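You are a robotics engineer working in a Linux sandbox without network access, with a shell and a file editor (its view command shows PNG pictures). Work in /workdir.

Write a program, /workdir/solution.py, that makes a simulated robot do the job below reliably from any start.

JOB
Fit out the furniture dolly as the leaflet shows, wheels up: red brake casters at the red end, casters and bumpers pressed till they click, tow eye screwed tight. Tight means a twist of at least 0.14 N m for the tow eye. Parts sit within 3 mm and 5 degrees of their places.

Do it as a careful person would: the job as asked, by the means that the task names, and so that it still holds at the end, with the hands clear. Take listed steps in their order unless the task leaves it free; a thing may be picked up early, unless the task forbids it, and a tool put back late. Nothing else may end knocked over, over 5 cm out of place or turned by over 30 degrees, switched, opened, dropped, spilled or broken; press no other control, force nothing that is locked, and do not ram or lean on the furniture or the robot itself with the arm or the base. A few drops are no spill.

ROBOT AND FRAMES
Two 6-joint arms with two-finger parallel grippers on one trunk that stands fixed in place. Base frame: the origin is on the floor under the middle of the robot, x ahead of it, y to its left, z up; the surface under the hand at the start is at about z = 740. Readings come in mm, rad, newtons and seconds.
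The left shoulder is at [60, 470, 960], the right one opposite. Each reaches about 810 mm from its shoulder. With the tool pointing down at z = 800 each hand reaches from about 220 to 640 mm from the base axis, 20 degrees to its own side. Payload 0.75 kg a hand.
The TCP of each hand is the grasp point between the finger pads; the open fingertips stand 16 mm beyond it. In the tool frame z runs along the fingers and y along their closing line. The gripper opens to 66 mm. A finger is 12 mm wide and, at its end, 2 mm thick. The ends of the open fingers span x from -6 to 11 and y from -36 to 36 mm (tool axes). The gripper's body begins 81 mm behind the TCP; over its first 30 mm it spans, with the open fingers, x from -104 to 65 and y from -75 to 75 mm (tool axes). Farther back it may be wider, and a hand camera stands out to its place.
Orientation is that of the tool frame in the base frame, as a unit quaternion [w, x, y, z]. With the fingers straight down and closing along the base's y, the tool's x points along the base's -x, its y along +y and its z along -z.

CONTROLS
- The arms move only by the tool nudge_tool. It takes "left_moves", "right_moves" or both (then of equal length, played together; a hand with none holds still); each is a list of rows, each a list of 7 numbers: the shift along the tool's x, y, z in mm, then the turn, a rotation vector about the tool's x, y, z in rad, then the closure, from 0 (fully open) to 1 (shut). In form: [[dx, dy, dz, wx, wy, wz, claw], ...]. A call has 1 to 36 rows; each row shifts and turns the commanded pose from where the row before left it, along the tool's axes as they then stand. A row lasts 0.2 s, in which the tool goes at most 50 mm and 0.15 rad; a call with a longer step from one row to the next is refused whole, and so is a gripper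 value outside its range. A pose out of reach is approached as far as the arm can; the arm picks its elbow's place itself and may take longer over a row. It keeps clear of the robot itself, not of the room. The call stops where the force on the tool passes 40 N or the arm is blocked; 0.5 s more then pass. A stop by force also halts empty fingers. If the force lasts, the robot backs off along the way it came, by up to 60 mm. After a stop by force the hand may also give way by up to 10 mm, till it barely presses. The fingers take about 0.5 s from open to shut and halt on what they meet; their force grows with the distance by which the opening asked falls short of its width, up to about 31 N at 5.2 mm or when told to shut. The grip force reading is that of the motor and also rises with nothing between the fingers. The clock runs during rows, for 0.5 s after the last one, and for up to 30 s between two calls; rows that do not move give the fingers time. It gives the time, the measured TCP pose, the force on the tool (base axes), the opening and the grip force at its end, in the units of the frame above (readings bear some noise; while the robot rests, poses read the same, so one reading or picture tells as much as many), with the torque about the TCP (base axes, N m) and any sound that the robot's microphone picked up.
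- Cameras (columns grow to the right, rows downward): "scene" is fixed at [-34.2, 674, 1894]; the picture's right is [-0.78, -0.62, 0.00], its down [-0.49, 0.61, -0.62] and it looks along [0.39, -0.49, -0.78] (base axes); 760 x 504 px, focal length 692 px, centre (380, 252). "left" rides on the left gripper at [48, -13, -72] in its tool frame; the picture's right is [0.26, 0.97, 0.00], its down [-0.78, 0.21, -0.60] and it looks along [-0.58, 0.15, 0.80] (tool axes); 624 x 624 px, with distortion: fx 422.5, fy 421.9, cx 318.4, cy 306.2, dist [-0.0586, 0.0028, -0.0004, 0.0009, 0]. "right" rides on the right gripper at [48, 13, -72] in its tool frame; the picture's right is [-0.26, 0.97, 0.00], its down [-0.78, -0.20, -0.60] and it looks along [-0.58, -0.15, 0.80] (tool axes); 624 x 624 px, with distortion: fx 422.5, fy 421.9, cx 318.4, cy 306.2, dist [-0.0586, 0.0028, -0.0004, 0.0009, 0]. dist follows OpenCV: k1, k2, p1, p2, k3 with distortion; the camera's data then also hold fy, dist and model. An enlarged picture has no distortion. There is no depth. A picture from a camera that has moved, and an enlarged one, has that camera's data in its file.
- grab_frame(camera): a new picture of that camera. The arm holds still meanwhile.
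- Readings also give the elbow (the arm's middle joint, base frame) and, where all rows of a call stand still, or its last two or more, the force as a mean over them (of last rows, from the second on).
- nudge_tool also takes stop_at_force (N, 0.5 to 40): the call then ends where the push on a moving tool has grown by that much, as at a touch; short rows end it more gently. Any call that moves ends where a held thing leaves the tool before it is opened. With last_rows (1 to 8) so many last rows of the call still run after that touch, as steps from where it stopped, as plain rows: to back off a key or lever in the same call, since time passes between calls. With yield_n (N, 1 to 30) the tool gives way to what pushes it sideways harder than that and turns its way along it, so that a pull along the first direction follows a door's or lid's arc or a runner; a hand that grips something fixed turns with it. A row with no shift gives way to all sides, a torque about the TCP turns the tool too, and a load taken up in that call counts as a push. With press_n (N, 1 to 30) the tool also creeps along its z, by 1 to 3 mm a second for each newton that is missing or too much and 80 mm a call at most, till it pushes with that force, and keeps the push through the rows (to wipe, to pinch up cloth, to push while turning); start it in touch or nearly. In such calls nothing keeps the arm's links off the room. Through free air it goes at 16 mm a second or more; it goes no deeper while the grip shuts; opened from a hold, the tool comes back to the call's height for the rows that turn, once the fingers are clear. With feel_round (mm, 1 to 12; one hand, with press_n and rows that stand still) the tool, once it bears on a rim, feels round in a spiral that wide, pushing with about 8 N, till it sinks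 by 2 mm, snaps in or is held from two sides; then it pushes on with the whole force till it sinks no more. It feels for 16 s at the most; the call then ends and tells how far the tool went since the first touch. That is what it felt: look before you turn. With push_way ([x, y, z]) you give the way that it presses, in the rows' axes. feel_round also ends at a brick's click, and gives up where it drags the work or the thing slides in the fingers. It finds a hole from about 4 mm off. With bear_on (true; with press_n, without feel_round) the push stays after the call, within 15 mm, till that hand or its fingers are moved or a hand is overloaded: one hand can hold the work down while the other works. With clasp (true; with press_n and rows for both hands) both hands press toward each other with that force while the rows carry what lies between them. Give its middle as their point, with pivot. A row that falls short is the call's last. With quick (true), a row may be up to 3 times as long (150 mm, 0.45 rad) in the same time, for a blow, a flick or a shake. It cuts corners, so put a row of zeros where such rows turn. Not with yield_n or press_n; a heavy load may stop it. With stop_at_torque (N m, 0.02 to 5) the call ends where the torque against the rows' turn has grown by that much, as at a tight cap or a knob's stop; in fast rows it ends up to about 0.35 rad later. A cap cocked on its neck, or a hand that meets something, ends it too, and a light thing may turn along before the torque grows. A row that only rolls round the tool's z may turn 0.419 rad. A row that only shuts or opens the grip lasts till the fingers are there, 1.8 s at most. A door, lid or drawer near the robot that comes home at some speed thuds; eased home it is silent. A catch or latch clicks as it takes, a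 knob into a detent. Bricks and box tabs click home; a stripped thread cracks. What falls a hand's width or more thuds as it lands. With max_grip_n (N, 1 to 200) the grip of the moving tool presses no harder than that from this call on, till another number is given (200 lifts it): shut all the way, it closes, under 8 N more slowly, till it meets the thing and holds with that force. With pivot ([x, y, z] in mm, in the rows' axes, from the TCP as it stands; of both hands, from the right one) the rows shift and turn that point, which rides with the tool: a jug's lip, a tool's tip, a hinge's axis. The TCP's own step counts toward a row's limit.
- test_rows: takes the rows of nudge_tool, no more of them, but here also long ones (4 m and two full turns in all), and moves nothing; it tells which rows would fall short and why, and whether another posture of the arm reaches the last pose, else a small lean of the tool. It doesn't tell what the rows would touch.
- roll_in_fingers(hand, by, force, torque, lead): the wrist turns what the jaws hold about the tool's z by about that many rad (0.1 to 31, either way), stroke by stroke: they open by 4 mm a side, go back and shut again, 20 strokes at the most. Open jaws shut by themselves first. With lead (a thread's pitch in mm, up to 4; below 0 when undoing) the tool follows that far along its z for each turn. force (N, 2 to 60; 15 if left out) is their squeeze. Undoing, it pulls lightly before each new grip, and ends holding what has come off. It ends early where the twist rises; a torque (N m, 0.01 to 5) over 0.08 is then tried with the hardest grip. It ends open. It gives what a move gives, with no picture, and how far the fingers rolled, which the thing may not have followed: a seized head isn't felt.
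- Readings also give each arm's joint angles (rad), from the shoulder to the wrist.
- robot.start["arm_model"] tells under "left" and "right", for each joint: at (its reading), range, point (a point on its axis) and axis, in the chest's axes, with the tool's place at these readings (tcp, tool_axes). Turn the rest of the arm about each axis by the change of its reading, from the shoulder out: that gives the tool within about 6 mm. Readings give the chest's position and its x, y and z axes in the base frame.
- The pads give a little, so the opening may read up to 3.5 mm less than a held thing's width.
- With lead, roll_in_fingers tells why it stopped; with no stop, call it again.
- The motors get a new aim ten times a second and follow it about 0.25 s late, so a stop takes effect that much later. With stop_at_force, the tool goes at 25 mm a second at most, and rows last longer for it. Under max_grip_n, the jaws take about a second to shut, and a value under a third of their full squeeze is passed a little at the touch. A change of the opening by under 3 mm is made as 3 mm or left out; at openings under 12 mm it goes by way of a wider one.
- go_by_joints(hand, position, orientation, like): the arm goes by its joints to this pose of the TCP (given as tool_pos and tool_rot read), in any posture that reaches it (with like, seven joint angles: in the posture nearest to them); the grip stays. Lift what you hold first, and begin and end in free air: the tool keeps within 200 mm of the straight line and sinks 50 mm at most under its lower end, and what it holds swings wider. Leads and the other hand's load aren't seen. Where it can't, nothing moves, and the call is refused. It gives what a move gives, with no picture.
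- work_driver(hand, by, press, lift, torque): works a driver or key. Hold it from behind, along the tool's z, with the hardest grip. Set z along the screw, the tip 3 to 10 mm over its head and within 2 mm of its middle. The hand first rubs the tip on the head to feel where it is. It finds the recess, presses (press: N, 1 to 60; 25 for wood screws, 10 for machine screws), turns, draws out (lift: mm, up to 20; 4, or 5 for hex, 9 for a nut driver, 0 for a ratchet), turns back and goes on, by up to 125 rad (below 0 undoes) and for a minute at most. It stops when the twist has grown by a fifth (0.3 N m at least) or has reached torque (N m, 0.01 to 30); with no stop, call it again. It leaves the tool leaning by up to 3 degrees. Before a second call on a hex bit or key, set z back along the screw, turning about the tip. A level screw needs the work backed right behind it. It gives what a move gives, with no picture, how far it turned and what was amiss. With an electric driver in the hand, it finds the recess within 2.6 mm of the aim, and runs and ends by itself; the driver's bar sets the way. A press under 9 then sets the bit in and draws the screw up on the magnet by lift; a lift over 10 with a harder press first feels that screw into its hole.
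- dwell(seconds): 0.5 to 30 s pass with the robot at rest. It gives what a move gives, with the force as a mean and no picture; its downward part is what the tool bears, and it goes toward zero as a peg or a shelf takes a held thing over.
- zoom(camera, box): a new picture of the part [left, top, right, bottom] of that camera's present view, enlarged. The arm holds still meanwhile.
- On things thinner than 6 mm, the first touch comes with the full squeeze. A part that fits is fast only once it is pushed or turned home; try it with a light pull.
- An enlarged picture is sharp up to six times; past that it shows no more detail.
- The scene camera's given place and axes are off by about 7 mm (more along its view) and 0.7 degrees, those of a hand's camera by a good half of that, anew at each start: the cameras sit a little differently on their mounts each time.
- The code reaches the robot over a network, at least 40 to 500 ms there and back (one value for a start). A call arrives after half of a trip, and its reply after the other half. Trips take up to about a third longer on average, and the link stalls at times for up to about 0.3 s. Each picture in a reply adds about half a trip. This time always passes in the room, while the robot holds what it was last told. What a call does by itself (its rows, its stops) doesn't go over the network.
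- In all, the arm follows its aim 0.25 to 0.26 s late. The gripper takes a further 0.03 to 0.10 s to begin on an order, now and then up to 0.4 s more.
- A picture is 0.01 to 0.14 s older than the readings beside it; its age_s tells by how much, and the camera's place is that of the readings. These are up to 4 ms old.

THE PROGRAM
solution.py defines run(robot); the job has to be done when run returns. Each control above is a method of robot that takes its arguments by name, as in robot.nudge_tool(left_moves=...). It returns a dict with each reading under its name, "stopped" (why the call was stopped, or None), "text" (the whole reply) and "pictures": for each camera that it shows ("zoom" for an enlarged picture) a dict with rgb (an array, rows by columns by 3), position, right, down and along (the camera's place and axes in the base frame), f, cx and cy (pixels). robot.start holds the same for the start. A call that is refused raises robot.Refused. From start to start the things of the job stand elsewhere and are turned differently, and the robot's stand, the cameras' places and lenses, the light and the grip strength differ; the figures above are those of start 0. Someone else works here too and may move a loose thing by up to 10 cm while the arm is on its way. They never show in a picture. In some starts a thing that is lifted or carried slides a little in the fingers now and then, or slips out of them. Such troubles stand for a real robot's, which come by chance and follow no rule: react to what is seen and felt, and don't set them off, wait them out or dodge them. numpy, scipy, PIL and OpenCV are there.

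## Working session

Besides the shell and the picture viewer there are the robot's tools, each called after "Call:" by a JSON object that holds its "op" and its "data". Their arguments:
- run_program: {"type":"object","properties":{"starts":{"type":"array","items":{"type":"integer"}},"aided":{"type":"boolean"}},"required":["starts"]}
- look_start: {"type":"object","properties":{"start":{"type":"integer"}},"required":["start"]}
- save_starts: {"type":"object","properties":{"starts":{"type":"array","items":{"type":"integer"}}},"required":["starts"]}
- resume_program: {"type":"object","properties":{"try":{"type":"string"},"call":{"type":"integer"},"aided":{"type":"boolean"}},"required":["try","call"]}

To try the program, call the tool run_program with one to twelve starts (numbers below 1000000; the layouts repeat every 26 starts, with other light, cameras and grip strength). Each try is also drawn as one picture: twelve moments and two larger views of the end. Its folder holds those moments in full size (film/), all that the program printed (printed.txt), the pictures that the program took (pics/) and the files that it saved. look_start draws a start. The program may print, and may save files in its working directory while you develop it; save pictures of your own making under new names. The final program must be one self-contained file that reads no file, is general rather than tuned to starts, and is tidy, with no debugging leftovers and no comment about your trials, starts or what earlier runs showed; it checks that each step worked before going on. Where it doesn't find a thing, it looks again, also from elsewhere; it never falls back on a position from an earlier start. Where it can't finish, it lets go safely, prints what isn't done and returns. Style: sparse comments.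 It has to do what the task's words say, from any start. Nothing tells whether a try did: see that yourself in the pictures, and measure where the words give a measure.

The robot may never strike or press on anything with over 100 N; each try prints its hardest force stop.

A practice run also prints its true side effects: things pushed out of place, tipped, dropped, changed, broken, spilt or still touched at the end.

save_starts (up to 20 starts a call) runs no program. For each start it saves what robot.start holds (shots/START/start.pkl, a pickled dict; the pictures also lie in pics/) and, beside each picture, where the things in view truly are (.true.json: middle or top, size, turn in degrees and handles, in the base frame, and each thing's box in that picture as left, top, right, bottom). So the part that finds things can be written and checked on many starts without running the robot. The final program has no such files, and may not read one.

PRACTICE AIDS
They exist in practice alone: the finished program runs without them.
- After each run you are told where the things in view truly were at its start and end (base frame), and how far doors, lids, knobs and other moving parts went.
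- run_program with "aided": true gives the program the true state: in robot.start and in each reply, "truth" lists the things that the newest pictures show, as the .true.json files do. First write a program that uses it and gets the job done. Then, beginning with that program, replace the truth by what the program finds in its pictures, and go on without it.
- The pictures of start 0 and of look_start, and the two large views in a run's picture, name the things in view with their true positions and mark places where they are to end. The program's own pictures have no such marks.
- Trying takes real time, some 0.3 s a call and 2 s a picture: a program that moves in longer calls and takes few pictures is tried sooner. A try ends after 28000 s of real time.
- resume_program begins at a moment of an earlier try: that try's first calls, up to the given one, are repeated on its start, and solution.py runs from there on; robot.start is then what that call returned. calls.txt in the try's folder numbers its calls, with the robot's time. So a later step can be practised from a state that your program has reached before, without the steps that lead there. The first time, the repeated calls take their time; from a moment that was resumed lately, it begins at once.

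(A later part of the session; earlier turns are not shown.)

```bash
cd /workdir; ls; ls src exp tools runs; wc -l src/*.py exp/*.py tools/*
```

```text
__pycache__
exp
pics
runs
shots
solution.py
src
start0
tools
exp:
base.py
e1.py
spy.py
views.py

runs:
002_start0
003_start12
004_start12

src:
a_geom.py
b_model.py
c_parts.py
d_arm.py
e_body.py

tools:
cv.py
dev.py
lay.py
mk.sh
mont.py
reach.py
  147 src/a_geom.py
  242 src/b_model.py
   77 src/c_parts.py
  133 src/d_arm.py
  163 src/e_body.py
   43 exp/base.py
   28 exp/e1.py
   48 exp/spy.py
   21 exp/views.py
   25 tools/cv.py
   49 tools/dev.py
    8 tools/lay.py
    2 tools/mk.sh
   10 tools/mont.py
   12 tools/reach.py
 1008 total
```

```bash
cd /workdir; cat src/a_geom.py src/b_model.py
```

```text
import itertools
import math

import cv2
import numpy as np
from scipy import ndimage
from scipy.spatial import ConvexHull
from scipy.spatial.transform import Rotation

HANDS = ("left", "right")
TABLE = 740.0
EX, EY, EZ = np.eye(3)
DEG = math.pi / 180


# ---------------------------------------------------------------- geometry

def vec(*values):
    return np.array(values, float)


def norm(v):
    return float(np.linalg.norm(v))


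def unit(v):
    v = np.asarray(v, float)
    return v / np.maximum(np.linalg.norm(v, axis=-1, keepdims=True), 1e-12)


def wrap(angle):
    return (angle + math.pi) % (2 * math.pi) - math.pi


def turn(v):
    return cv2.Rodrigues(np.asarray(v, float).reshape(3, 1))[0]


def rotvec(R):
    return Rotation.from_matrix(R).as_rotvec()


def heading(v):
    return math.atan2(v[1], v[0])


def swing(a, b):
    """The shortest rotation that takes direction a to direction b."""
    axis = np.cross(a, b)
    return turn(unit(axis) * math.atan2(norm(axis), np.dot(a, b)))


class Pose:
    def __init__(self, p=(0, 0, 0), R=None):
        self.p = np.array(p, float)
        self.R = np.eye(3) if R is None else np.array(R, float)

    def __matmul__(self, other):
        if isinstance(other, Pose):
            return Pose(self.p + self.R @ other.p, self.R @ other.R)
        return np.asarray(other, float) @ self.R.T + self.p

    def inv(self):
        return Pose(-self.R.T @ self.p, self.R.T)

    def moved(self, shift):
        return Pose(self.p + shift, self.R)

    def turned(self, R, about=None):
        about = self.p if about is None else about
        return Pose(about + R @ (self.p - about), R @ self.R)

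    def toward(self, other, share):
        step = turn(rotvec(other.R @ self.R.T) * share)
        return Pose(self.p + share * (other.p - self.p), step @ self.R)

    @property
    def yaw(self):
        return heading(self.R[:, 0])


def flat(x, y, yaw=0.0, z=TABLE):
    return Pose((x, y, z), turn(EZ * yaw))


class Picture:
    """A camera picture with its lens and the camera's pose as given."""

    def __init__(self, data):
        self.rgb = np.asarray(data["rgb"])[..., :3].astype(np.float32)
        u, _, v = np.linalg.svd(np.array([data["right"], data["down"], data["along"]], float).T)
        self.given = Pose(data["position"], u @ v)
        self.pose = self.given
        self.f = vec(data["f"], data.get("fy", data["f"]))
        self.centre = vec(data["cx"], data["cy"]) - 0.5
        self.dist = np.array(data.get("dist", np.zeros(5)), float)
        self.size = vec(self.rgb.shape[1], self.rgb.shape[0])
        self.hidden = np.zeros(self.rgb.shape[:2], bool)
        self.blurs = {}

    def pixels(self, points):
        """Pixels of points given in the camera's own axes."""
        depth = np.maximum(points[..., 2], 1.0)
        x, y = np.clip(points[..., 0] / depth, -2, 2), np.clip(points[..., 1] / depth, -2, 2)
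        r = np.minimum(x * x + y * y, 2.5)
        k1, k2, p1, p2, k3 = self.dist
        gain = 1 + r * (k1 + r * (k2 + r * k3))
        xy = np.stack([x * gain + 2 * p1 * x * y + p2 * (r + 2 * x * x),
                       y * gain + 2 * p2 * x * y + p1 * (r + 2 * y * y)], -1)
        return xy * self.f + self.centre

    def project(self, points):
        return self.pixels(self.pose.inv() @ points)

    def rays(self, pixels):
        """Directions of pixels in the camera's own axes."""
        want = np.asarray(pixels, float)
        ray = np.concatenate([(want - self.centre) / self.f, np.ones(want.shape[:-1] + (1,))], -1)
        for _ in range(4 if self.dist.any() else 0):
            ray[..., :2] += (want - self.pixels(ray)) / self.f
        return ray

    def on_level(self, pixels, z):
        ray = self.rays(pixels) @ self.pose.R.T
        return self.pose.p + ray * ((z - self.pose.p[2]) / np.minimum(ray[..., 2:], -1e-3))

    def shows(self, pixels, margin=3):
        inside = np.all((pixels >= margin) & (pixels <= self.size - 1 - margin), -1)
        at = np.clip(np.rint(pixels), 0, self.size - 1).astype(int)
        return inside & ~self.hidden[at[..., 1], at[..., 0]]

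    def blurred(self, sigma):
        if sigma not in self.blurs:
            self.blurs[sigma] = cv2.GaussianBlur(self.rgb, (0, 0), sigma)
        return self.blurs[sigma]

    def colours(self, pixels, sigma=0.7):
        return sample(self.blurred(sigma), pixels)


def sample(image, pixels):
    at = np.asarray(pixels, np.float32)
    count = at.size // 2
    grid = np.zeros((-(-max(count, 1) // 512) * 512, 2), np.float32)
    grid[:count] = at.reshape(-1, 2)
    out = cv2.remap(image, grid.reshape(-1, 512, 2), None, cv2.INTER_LINEAR, borderMode=cv2.BORDER_REPLICATE)
    return out.reshape((-1,) + image.shape[2:])[:count].reshape(at.shape[:-1] + image.shape[2:])


# ---------------------------------------------------------------- shapes

PAINT = {"table": (140, 140, 140), "wood": (218, 173, 118), "red": (192, 64, 62), "hole": (38, 24, 14),
         "white": (228, 228, 226), "black": (50, 50, 54), "void": (14, 14, 14), "yellow": (224, 188, 58),
         "grey": (100, 102, 108), "hub": (56, 56, 58), "block": (142, 105, 76), "screw": (190, 190, 192),
         "steel": (150, 150, 150), "brass": (180, 150, 70), "bore": (110, 110, 108), "finger": (26, 26, 28)}
PAINT_INDEX = {name: i for i, name in enumerate(PAINT)}
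COLOURS = np.array(list(PAINT.values()), float)
DARK = [PAINT_INDEX[name] for name in ("hole", "black", "void", "finger", "hub")]
SHINY = [PAINT_INDEX[name] for name in ("steel", "brass")]


class Solid:
    """A convex body of one colour."""

    def __init__(self, points, paint, used=True):
        points = np.asarray(points, float)
        hull = ConvexHull(points)
        self.paint, self.used = PAINT_INDEX[paint], used
        self.corners = points[hull.vertices]
        self.planes = hull.equations[np.unique(hull.equations.round(5), axis=0, return_index=True)[1]]
        self.centre = (points.min(0) + points.max(0)) / 2
        self.radius = np.linalg.norm(points - self.centre, axis=1).max() + 0.1
        face, corner = np.nonzero(hull.neighbors > np.arange(len(hull.neighbors))[:, None])
        sides = np.stack([hull.equations[face], hull.equations[hull.neighbors[face, corner]]], 1)
        ends = np.stack([points[hull.simplices[face, (corner + k) % 3]] for k in (1, 2)], 1)
        bend = np.sum(sides[:, 0, :3] * sides[:, 1, :3], 1)
        real = bend < 0.99995
        self.sides, self.ends, self.sharp = sides[real], ends[real], bend[real] < 0.5

    def outline(self, eye):
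        front = self.sides[..., :3] @ eye + self.sides[..., 3] > 0
        return self.ends[(front[:, 0] != front[:, 1]) | (front[:, 0] & self.sharp)]

    def hit(self, eye, rays):
        """Distance along each unit ray and the normal met; infinite for a miss."""
        reach, normal = np.full(len(rays), np.inf), np.zeros((len(rays), 3))
        offset = self.centre - eye
        near = np.nonzero(offset @ offset - (rays @ offset) ** 2 < self.radius ** 2)[0]
        if len(near):
            slope = rays[near] @ self.planes[:, :3].T
            slope[np.abs(slope) < 1e-9] = 1e-9
            at = -(self.planes[:, :3] @ eye + self.planes[:, 3]) / slope
            entry = np.where(slope < 0, at, -np.inf)
            first = entry.max(1)
            met = (first < np.where(slope > 0, at, np.inf).min(1)) & (first > 0)
            reach[near[met]], normal[near[met]] = first[met], self.planes[entry[met].argmax(1), :3]
        return reach, normal


def box(xs, ys, zs, paint, used=True):
    return Solid(list(itertools.product(xs, ys, zs)), paint, used)


def lathe(profile, paint, at=(0, 0, 0), axis=EZ, sides=32, used=True):
    angles = np.arange(sides) * 2 * math.pi / sides
    grow = 2 / (1 + math.cos(math.pi / sides))
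    points = [(r * grow * math.cos(a), r * grow * math.sin(a), z) for r, z in profile for a in angles]
    return Solid(Pose(at, swing(EZ, axis)) @ points, paint, used)


def disc(radius, paint, at, axis=EZ, thick=0.06, used=True):
    return lathe([(radius, 0), (radius, thick)], paint, at, axis, 24, used)


def cast(scene, eye, rays):
    """What the rays meet first among (solids, pose) pairs: distance, paint and normal."""
    reach, paint = np.full(len(rays), np.inf), np.zeros(len(rays), int)
    normal = np.tile(EZ, (len(rays), 1))
    for solids, pose in scene:
        local_eye, local_rays = pose.inv() @ eye, rays @ pose.R
        for solid in solids:
            distance, met = solid.hit(local_eye, local_rays)
            nearer = distance < reach
            reach[nearer], paint[nearer], normal[nearer] = distance[nearer], solid.paint, met[nearer] @ pose.R.T
    return reach, paint, normal


# ---------------------------------------------------------------- fitting a shape to a picture

class Edges:
    """Points on the visible edges of a shape, with the change of colour expected across each."""

    def __init__(self, picture, solids, pose, others=(), spacing=5.0, backdrop="table", margin=0):
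        to_camera = picture.pose.inv() @ pose
        ends = np.concatenate([s.outline(to_camera.inv().p) for s in solids if s.used])
        length = np.linalg.norm(ends[:, 1] - ends[:, 0], axis=1)
        which = np.repeat(np.arange(len(ends)), np.ceil(length / 0.5).astype(int))
        share = (np.arange(len(which)) - np.searchsorted(which, which) + 0.5) / np.bincount(which)[which]
        way = unit(ends[which, 1] - ends[which, 0])
        points = ends[which, 0] + way * (share * length[which])[:, None]
        seen = to_camera @ points
        pixels = picture.pixels(seen)
        along = picture.pixels(to_camera @ (points + 0.5 * way)) - pixels
        run = np.cumsum(np.minimum(np.linalg.norm(along, axis=1), spacing))
        keep = (np.diff(np.floor(run / spacing), prepend=0) > 0) & (seen[:, 2] > 15)
        keep &= np.all(np.abs(seen[:, :2]) < 1.2 * seen[:, 2:], 1)
        keep &= np.all((pixels > -margin) & (pixels < picture.size + margin), 1)
        points, seen, pixels = points[keep], seen[keep], pixels[keep]
        across = unit(along[keep])[:, ::-1] * (1, -1)

        rays = [unit(seen)] + [unit(picture.rays(pixels + side * 1.3 * across)) for side in (1, -1)]
        reach, paint, normal = cast([(solids, pose), *others], picture.pose.p, np.concatenate(rays) @ picture.pose.R.T)
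        reach, paint, normal = reach.reshape(3, -1), paint.reshape(3, -1)[1:], normal.reshape(3, -1, 3)[1:]
        beyond = np.isinf(reach[1:])
        paint[beyond] = PAINT_INDEX[backdrop or "table"]
        colour = COLOURS[paint] * (0.62 + 0.38 * np.clip(normal[..., 2:], 0, 1))
        hue = unit(colour[0]) - unit(colour[1])
        dark = np.isin(paint, DARK).any(0)
        by_hue = (np.linalg.norm(hue, axis=1) > 0.1) & ~dark
        step = colour[0] - colour[1]
        probe = np.where(by_hue[:, None], unit(hue), np.sign(step.sum(1, keepdims=True) + 1e-6) * unit(np.ones(3)))
        contrast = np.sum(probe * step, 1) / (colour.mean((0, 2)) + 15)
        loose = np.isin(paint, SHINY).any(0) & ~by_hue & ~dark
        loose |= (paint == PAINT_INDEX["white"]).any(0) & ~by_hue & (contrast < 0.2)
        if backdrop is None:
            loose |= beyond.any(0) & ~dark
        loose &= paint[0] != paint[1]
        keep = (reach[0] > np.linalg.norm(seen, axis=1) - 0.4) & (loose | (contrast > 0.1))
        keep &= ~np.isin(paint, SHINY).all(0)
        if not np.isin(PAINT_INDEX["finger"], [s.paint for s in solids]):
            keep &= (paint != PAINT_INDEX["finger"]).all(0)
        self.points, self.pixels, self.across = points[keep], pixels[keep], across[keep]
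        self.probe, self.loose = probe[keep], loose[keep]
        self.contrast = np.where(loose, 0.4, np.clip(contrast, 0.15, 1.0))[keep]
        self.weight = np.where(loose, 0.4, np.where(paint[0] == paint[1], 0.4, 1.0))[keep]

    def response(self, picture, pixels, sigma, pick=slice(None)):
        """How well the picture shows each edge at these pixels (edges by places by 2); 1 is as expected."""
        reach = self.across[pick, None] * (0.6 + 0.9 * sigma)
        ahead, behind = picture.colours(pixels + reach, sigma), picture.colours(pixels - reach, sigma)
        change = ahead - behind
        value = np.where(self.loose[pick, None], np.linalg.norm(change, axis=2), np.sum(change * self.probe[pick, None], 2))
        light = ndimage.uniform_filter1d((ahead + behind).mean(2) / 2, 5, axis=1, mode="nearest") + 15
        return value / light / (0.6 * self.contrast[pick, None]) * picture.shows(pixels)


def spread(shift, tilt, spin=None, axes=None):
    """Covariance of a pose's error: a shift in mm and a turn in degrees."""
    angles = np.broadcast_to(tilt, 3) if spin is None else (tilt, tilt, spin)
    cov = np.diag(np.r_[np.broadcast_to(shift, 3), np.array(angles) * DEG] ** 2)
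    both = np.kron(np.eye(2), np.eye(3) if axes is None else axes)
    return both @ cov @ both.T


def skew(v):
    return np.cross(np.eye(3), v)


def about(cov, lever):
    """The same covariance told at a point that lies `lever` from the first."""
    move = np.eye(6)
    move[:3, 3:] = -skew(lever)
    return move @ cov @ move.T


def gap(pose, base):
    return np.r_[pose.p - base.p, rotvec(pose.R @ base.R.T)]


def stepped(pose, delta):
    return Pose(pose.p + delta[:3], turn(delta[3:]) @ pose.R)


class Fit:
    def __init__(self, pose, information=None, score=0.0, count=0):
        self.pose, self.score, self.count = pose, score, count
        self.information = np.zeros((6, 6)) if information is None else information


def pixel_slopes(picture, edges, pose):
    arms = edges.points @ pose.R.T
    moves = [np.tile(e, (len(arms), 1)) for e in np.eye(3)] + [np.cross(e, arms) for e in np.eye(3)]
    here = picture.project(arms + pose.p)
    steps = [0.05] * 3 + [0.0005] * 3
    return here, np.stack([np.sum((picture.project(arms + pose.p + m * s) - here) * edges.across, 1) / s
                           for m, s in zip(moves, steps)], 1)


def slide(picture, solids, pose, radius, others=(), backdrop="table", best=1):
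    """Turns of the line of sight, up to `radius` pixels, that lay the shape best on the picture."""
    edges = Edges(picture, solids, pose, others, 4.0, backdrop, margin=radius / 2)
    if len(edges.points) < 8:
        return []
    pick = slice(None, None, max(1, len(edges.points) // 260))
    pitch = 2.0 if radius <= 40 else 3.0
    steps = np.arange(-math.ceil(radius / pitch), math.ceil(radius / pitch) + 1) * pitch
    shifts = np.stack(np.meshgrid(steps, steps), -1).reshape(-1, 2)
    value = np.clip(edges.response(picture, edges.pixels[pick, None] + shifts, pitch * 0.8, pick), -0.3, 0.8)
    score = (edges.weight[pick] @ value / edges.weight[pick].sum()).reshape(len(steps), -1)
    peaks = np.flatnonzero(score == ndimage.maximum_filter(score, 5))
    middle, found = edges.pixels.mean(0), []
    for i in peaks[np.argsort(-score.flat[peaks])][:best]:
        sight = unit(picture.rays(np.array([middle, middle + shifts[i]]))) @ picture.pose.R.T
        found.append((score.flat[i], swing(*sight)))
    return found


def refine(picture, solids, pose, cov, others=(), backdrop="table", prior=None, reaches=(9, 6, 4, 3, 2.5)):
    """Least squares on the edges' offsets, held to the prior pose by its covariance."""
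    prior, stiffness = prior or pose, np.linalg.inv(cov)
    fit, edges = Fit(pose), None
    for level, reach in enumerate(reaches):
        if level % 2 == 0:
            edges = Edges(picture, solids, pose, others, 4.0, backdrop)
            if len(edges.points) < 8:
                return Fit(pose)
        here, slopes = pixel_slopes(picture, edges, pose)
        offsets = np.linspace(-reach, reach, 2 * int(2 * reach) + 1)
        value = edges.response(picture, here[:, None] + offsets[:, None] * edges.across[:, None], 1.2 if reach > 4 else 0.7)
        peak = (value[:, 1:-1] >= value[:, :-2]) & (value[:, 1:-1] > value[:, 2:])
        merit = peak * np.minimum(value[:, 1:-1], 0.8 + 0.2 * value[:, 1:-1]) * np.exp(-0.7 * (offsets[1:-1] / reach) ** 2)
        at, rows = merit.argmax(1) + 1, np.arange(len(here))
        left, top, right = value[rows, at - 1], value[rows, at], value[rows, at + 1]
        offset = offsets[at] + (offsets[1] - offsets[0]) * 0.5 * np.clip((right - left) / (2 * top - left - right + 1e-9), -1, 1)
        strength = np.clip((top - 0.15) / 0.4, 0, 1) * (merit.max(1) > 0) * edges.weight
        delta, lag = np.zeros(6), gap(pose, prior)
        for scale in (0.6 * reach, 0.4 * reach, 0.3 * reach, 0.3 * reach):
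            weight = strength / (1 + ((offset - slopes @ delta) / scale) ** 2) ** 2
            information = slopes.T @ (slopes * weight[:, None]) / 1.5 ** 2
            delta = np.linalg.solve(information + stiffness, slopes.T @ (weight * offset) / 1.5 ** 2 - stiffness @ lag)
        pose = stepped(pose, delta)
        good = strength * (np.abs(offset - slopes @ delta) < 1.5)
        in_view = edges.weight * picture.shows(here)
        fit = Fit(pose, information, good.sum() / max(in_view.sum(), 8), good.sum())
    return fit


def locate(picture, solids, guesses, cov, radius, others=(), backdrop="table", tries=2):
    """The best fit of a shape near any of the guessed poses."""
    starts = [(score, guess, R) for guess in guesses
              for score, R in slide(picture, solids, guess, radius, others, backdrop, tries)]
    starts.sort(key=lambda start: -start[0])
    fits = [Fit(guesses[0])]
    for score, guess, R in starts[:tries]:
        if score > 0.6 * starts[0][0]:
            moved = Pose(guess.turned(R, picture.pose.p).p, guess.R)
            eased = cov + spread(norm(moved.p - guess.p) / 2, 0)
            fits.append(refine(picture, solids, moved, eased, others, backdrop, guess))
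    return max(fits, key=lambda fit: fit.score * min(fit.count, 40))
```

```bash
cd /workdir; cat src/c_parts.py src/d_arm.py
```

```text
# ---------------------------------------------------------------- the things, in their own axes (mm)

RAIL_TOP, BAR_TOP, BLOCK_TOP = 40.0, 21.0, 34.0
FLANGE, SHANK, STEM, EYE_SHANK = 10.0, 28.0, 30.0, 11.0
SOCKETS = [vec(x, y, RAIL_TOP) for x in (-125, 125) for y in (-82.5, 82.5)]
INSERT = vec(0, -82.5, RAIL_TOP)
PIN_X, PIN_Y, PIN_HEIGHT = 152.3, 24.0, 17.0
AXLE = vec(12, 0, 43)


def frame_shape():
    solids = [disc(8, "brass", INSERT, used=False), disc(4.15, "hole", INSERT, thick=0.12)]
    for side in (-1, 1):
        solids += [box((-160, 160), (55 * side, 110 * side), (BAR_TOP, RAIL_TOP), "wood"),
                   box((90 * side, 160 * side), (-110, 110), (2, BAR_TOP), "red" if side > 0 else "wood"),
                   box((91 * side, 159 * side), (-109, 109), (0, 2), "void", used=False),
                   box((147.5, 159), (56.5 * side, 108.5 * side), (RAIL_TOP, RAIL_TOP + 0.06), "red")]
        for end in (-1, 1):
            solids += [disc(4, "screw", (101 * end, y * side, RAIL_TOP), thick=0.5) for y in (65.5, 99.5)]
            solids.append(lathe([(3, 0), (3, PIN_HEIGHT - 4), (1.5, PIN_HEIGHT)], "steel",
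                                (PIN_X * end, PIN_Y * side, BAR_TOP), sides=12, used=False))
    return solids + [disc(9.25, "hole", socket) for socket in SOCKETS]


def bushing_shape():
    return [lathe([(14, 0), (14, FLANGE)], "white"), disc(7, "bore", (0, 0, FLANGE)),
            lathe([(6.5, -SHANK), (9, 2.5 - SHANK), (9, 0)], "white")]


def bumper_shape():
    return [box((-17, 17), (-40, 40), (0, 25.8), "black"), box((-12.2, 12.2), (-12.2, 12.2), (25.8, 26), "yellow"),
            *[disc(3.9, "void", (0, y, 25.8)) for y in (-PIN_Y, PIN_Y)]]


def caster_shape(paint):
    tread = [(22.5, -9), (24.25, -8.25), (25, -6.5), (25, 6.5), (24.25, 8.25), (22.5, 9)]
    plate = [(-13.5, 12), (13.2, 12)] + [(AXLE[0] + 7.6 * math.cos(a), AXLE[2] + 7.6 * math.sin(a))
                                         for a in np.arange(5) * math.pi / 4]
    solids = [lathe(tread, paint, AXLE, EY), lathe([(15, -9.2), (15, 9.2)], "hub", AXLE, EY),
              lathe([(14, 0), (16, 2), (16, 10), (14, 12)], "steel"),
              lathe([(3, -STEM), (4.8, 3 - STEM), (4.8, 0)], "steel", sides=16)]
    solids += [Solid([(x, side * y, z) for x, z in plate for y in (10.8, 12.8)], "steel") for side in (-1, 1)]
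    return solids + [box((12, 39.5), (-10.5, 10.5), (12.4, 15.7), "red")] * (paint == "red")


def eye_shape():
    ring = [[((14.9 + 3.9 * math.cos(b)) * math.cos(a), 3.9 * math.sin(b), 21.2 + (14.9 + 3.9 * math.cos(b)) * math.sin(a))
             for b in np.arange(12) * math.pi / 6] for a in np.arange(21) * math.pi / 10]
    return [lathe([(9.9, 0), (9.9, 2.6)], "steel"), lathe([(3, -EYE_SHANK), (4, 1 - EYE_SHANK), (4, 0)], "steel", sides=16),
            *[Solid(a + b, "steel") for a, b in zip(ring, ring[1:])]]


def block_shape(half, holes, radius):
    return [box((-half[0], half[0]), (-half[1], half[1]), (0, BLOCK_TOP), "block"),
            *[disc(radius, "hole", hole) for hole in holes]]


def finger_shapes(opening):
    wedge = [(8.4, -0.07, 16), (-1.6, -0.07, 16), (8.3, 1.85, 16), (-1.6, 1.85, 16),
             (22.7, 7.2, -36), (-19.9, 4.9, -36), (18.9, 24.25, -36), (-19.9, 24.25, -36)]
    return [Solid([(x, side * (opening / 2 + y), z) for x, y, z in wedge], "finger") for side in (-1, 1)]


def carriage_shapes(opening):
    return [box((-26, 25), (side * (opening / 2 + 5), side * (opening / 2 + 60)), (-58, -30), "finger", used=False)
            for side in (-1, 1)]


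BUSHING_HOLES = [vec(x, y, BLOCK_TOP) for x in (-30, 30) for y in (-55, 0)]
EYE_HOLE = vec(0, 55, BLOCK_TOP)
CASTER_HOLES = [vec(x, y, BLOCK_TOP) for x in (-35, 35) for y in (-45, 45)]
SHAPES = {"frame": frame_shape(), "bushing": bushing_shape(), "bumper": bumper_shape(), "eye": eye_shape(),
          "plain caster": caster_shape("grey"), "brake caster": caster_shape("red"),
          "bushing block": block_shape((55, 80), BUSHING_HOLES, 9.8),
          "caster block": block_shape((60, 70), CASTER_HOLES, 5.4)}


# ---------------------------------------------------------------- one arm

JOINTS = [0, 1, 3, 4, 5, 6]
OPENING = 66.0
COMPLIANCE = vec(15, 10.5, 6.5, 60, 15.6, 100) / 1000   # rad per N m
DRAG_UP = vec(0.17, 1.25, 1.0, 0.03, 0.26, 0.02)        # N m that a joint takes to move on
DRAG_DOWN = vec(0.17, 2.05, 1.25, 0.03, 0.26, 0.02)


class Arm:
    """Kinematics and readings of one arm. Poses are true ones, by the calibration, unless called read."""

    def __init__(self, name, start):
        model, self.name = start["arm_model"][name], name
        self.limits = np.array(model["range"])[JOINTS]
        self.points = np.array(model["point"])[JOINTS] + start["chest position"]
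        self.axes, self.rest = unit(np.array(model["axis"])[JOINTS]), np.array(model["at"])[JOINTS]
        self.end = Pose(np.add(model["tcp"], start["chest position"]), Rotation.from_matrix(np.array(model["tool_axes"]).T).as_matrix())
        self.points, self.axes, self.end = self.chain(np.zeros(6))
        self.rest = np.zeros(6)
        self.shoulder = self.points[1]
        self.signs = np.sign(self.axes[:, 1] + self.axes[:, 2])
        upper = self.points[2] - self.shoulder
        self.upper, self.crook = norm(upper), math.atan2(upper[0], upper[2])
        self.fore, self.hand = norm(self.points[4] - self.points[2]), norm(self.end.p - self.points[4])
        self.errors = np.zeros(15)   # joint offsets, shift of the stand, shift and turn of the camera
        self.claw = 0.0
        self.read(start)
        self.given_mount = self.read_pose.inv() @ Picture(start["pictures"][name]).given

    def chain(self, q):
        moved, points, axes = Pose(), [], []
        for point, axis, angle in zip(self.points, self.axes, q - self.rest):
            points.append(moved @ point)
            axes.append(moved.R @ axis)
            moved = moved @ Pose().turned(turn(axis * angle), point)
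        return np.array(points), np.array(axes), moved @ self.end

    def forward(self, q):
        return self.chain(q)[2]

    def jacobian(self, q, point=None):
        points, axes, tool = self.chain(q)
        return np.vstack([np.cross(axes, (tool.p if point is None else point) - points).T, axes.T])

    def tool_at(self, q, errors=None):
        errors = self.errors if errors is None else errors
        return self.forward(q + errors[:6]).moved(errors[6:9])

    def mount(self, errors=None):
        errors = self.errors if errors is None else errors
        return self.given_mount @ Pose(errors[9:12], turn(errors[12:]))

    @property
    def tool(self):
        return self.tool_at(self.q)

    def stretch(self, pose):
        """Distance from the shoulder to the wrist with the tool at this pose."""
        return norm(pose @ vec(0, 0, -self.hand) - self.shoulder - self.errors[6:9])

    def solve(self, pose, near=None, strict=True):
        """Joint readings for a pose, elbow up. Out of reach: None, or unless strict the nearest that it gets."""
        wrist = pose @ vec(0, 0, -self.hand) - self.shoulder - self.errors[6:9]
        span = min(norm(wrist), self.upper + self.fore - 1.5)
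        azimuth, dip = heading(wrist), math.atan2(math.hypot(*wrist[:2]), wrist[2])
        bend = math.acos(np.clip((span ** 2 - self.upper ** 2 - self.fore ** 2) / (2 * self.upper * self.fore), -1, 1))
        lean = dip - math.atan2(self.fore * math.sin(bend), self.upper + self.fore * math.cos(bend))
        rest = (turn(EZ * azimuth) @ turn(EY * (lean + bend))).T @ pose.R
        roll, pitch = heading(rest[:, 2]), math.acos(np.clip(rest[2, 2], -1, 1))
        spin = math.atan2(rest[2, 1], -rest[2, 0])
        options = [vec(azimuth, lean - self.crook, bend + self.crook, wrap(roll + flip), pitch * (-1 if flip else 1),
                       wrap(spin + flip)) * self.signs - self.errors[:6] for flip in (0, math.pi)]
        if near is None:
            q = min(options, key=lambda q: abs(q[3]))
        else:
            q = min((near + wrap(q - near) for q in options), key=lambda q: np.abs(q - near)[3:].sum())
        inside = np.all(np.abs(q - self.limits.mean(1)) < np.ptp(self.limits, axis=1) / 2 - 0.06)
        return q if not strict or (inside and norm(wrist) <= span) else None

    def read(self, reply):
        w, x, y, z = reply[self.name + "_tool_rot"]
        self.q = np.array(reply[self.name + "_joint angles"])[JOINTS]
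        self.settle_on(Pose(reply[self.name + "_tool_pos"], Rotation.from_quat([x, y, z, w]).as_matrix()))
        self.opening = reply[self.name + "_grip_width"]
        self.force = np.array(reply[self.name + "_contact_force"])
        wrench = np.r_[self.force / 1000, reply[self.name + "_torque"]]
        self.torques = self.jacobian(self.q, self.read_pose @ vec(0, 0, -self.hand)).T @ wrench

    def settle_on(self, read_pose):
        """Sharpen the rounded joint readings with a reading of the tool's pose."""
        weights = vec(1, 1, 1, 200, 200, 200)
        J = self.jacobian(self.q) * weights[:, None]
        miss = gap(read_pose, self.forward(self.q)) * weights
        self.q = self.q + np.linalg.solve(J.T @ J + 400 * np.eye(6), J.T @ miss)
        self.read_pose = read_pose

    def line(self, q_from, q_to):
        """Joint readings along a straight line of the TCP, a row apart."""
        a, b = self.tool_at(q_from), self.tool_at(q_to)
        sweep = np.abs(q_to - q_from)
        steps = math.ceil(max(norm(b.p - a.p) / 28, norm(rotvec(b.R @ a.R.T)) / 0.13, sweep.max() / 0.16, 1))
        path = []
        for share in np.arange(1, steps) / steps:
            blend = q_from + share * (q_to - q_from)
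            path.append(self.solve(Pose(a.p + share * (b.p - a.p), self.tool_at(blend).R), blend, strict=False))
        return path + [q_to]

    def aims(self, path, push=None):
        """What to command so that the soft joints follow a path, and at its end push with a force."""
        held, at = self.torques.copy(), self.q.copy()
        aims = [self.q - held * COMPLIANCE]
        for q in path:
            moving = np.abs(q - at) > (0.0008, 0.0015, 0.0015, 0.003, 0.002, 0.004)
            held = np.where(moving, np.where(q > at, -DRAG_UP, DRAG_DOWN), held)
            at = np.where(moving, q, at)
            aims.append(at - held * COMPLIANCE)
        return aims

    def rows(self, aims, claw=None):
        self.claw = self.claw if claw is None else claw
        poses, rows = [self.forward(q) for q in aims], []
        for a, b in zip(poses, poses[1:]):
            parts = math.ceil(max(norm(b.p - a.p) / 48, norm(rotvec(a.R.T @ b.R)) / 0.145, 1))
            for k in range(parts):
                step = a.toward(b, k / parts).inv() @ a.toward(b, (k + 1) / parts)
                rows.append([*map(float, step.p), *map(float, rotvec(step.R)), float(self.claw)])
        return rows

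    def still(self, count):
        return [[0.0] * 6 + [float(self.claw)]] * count
```

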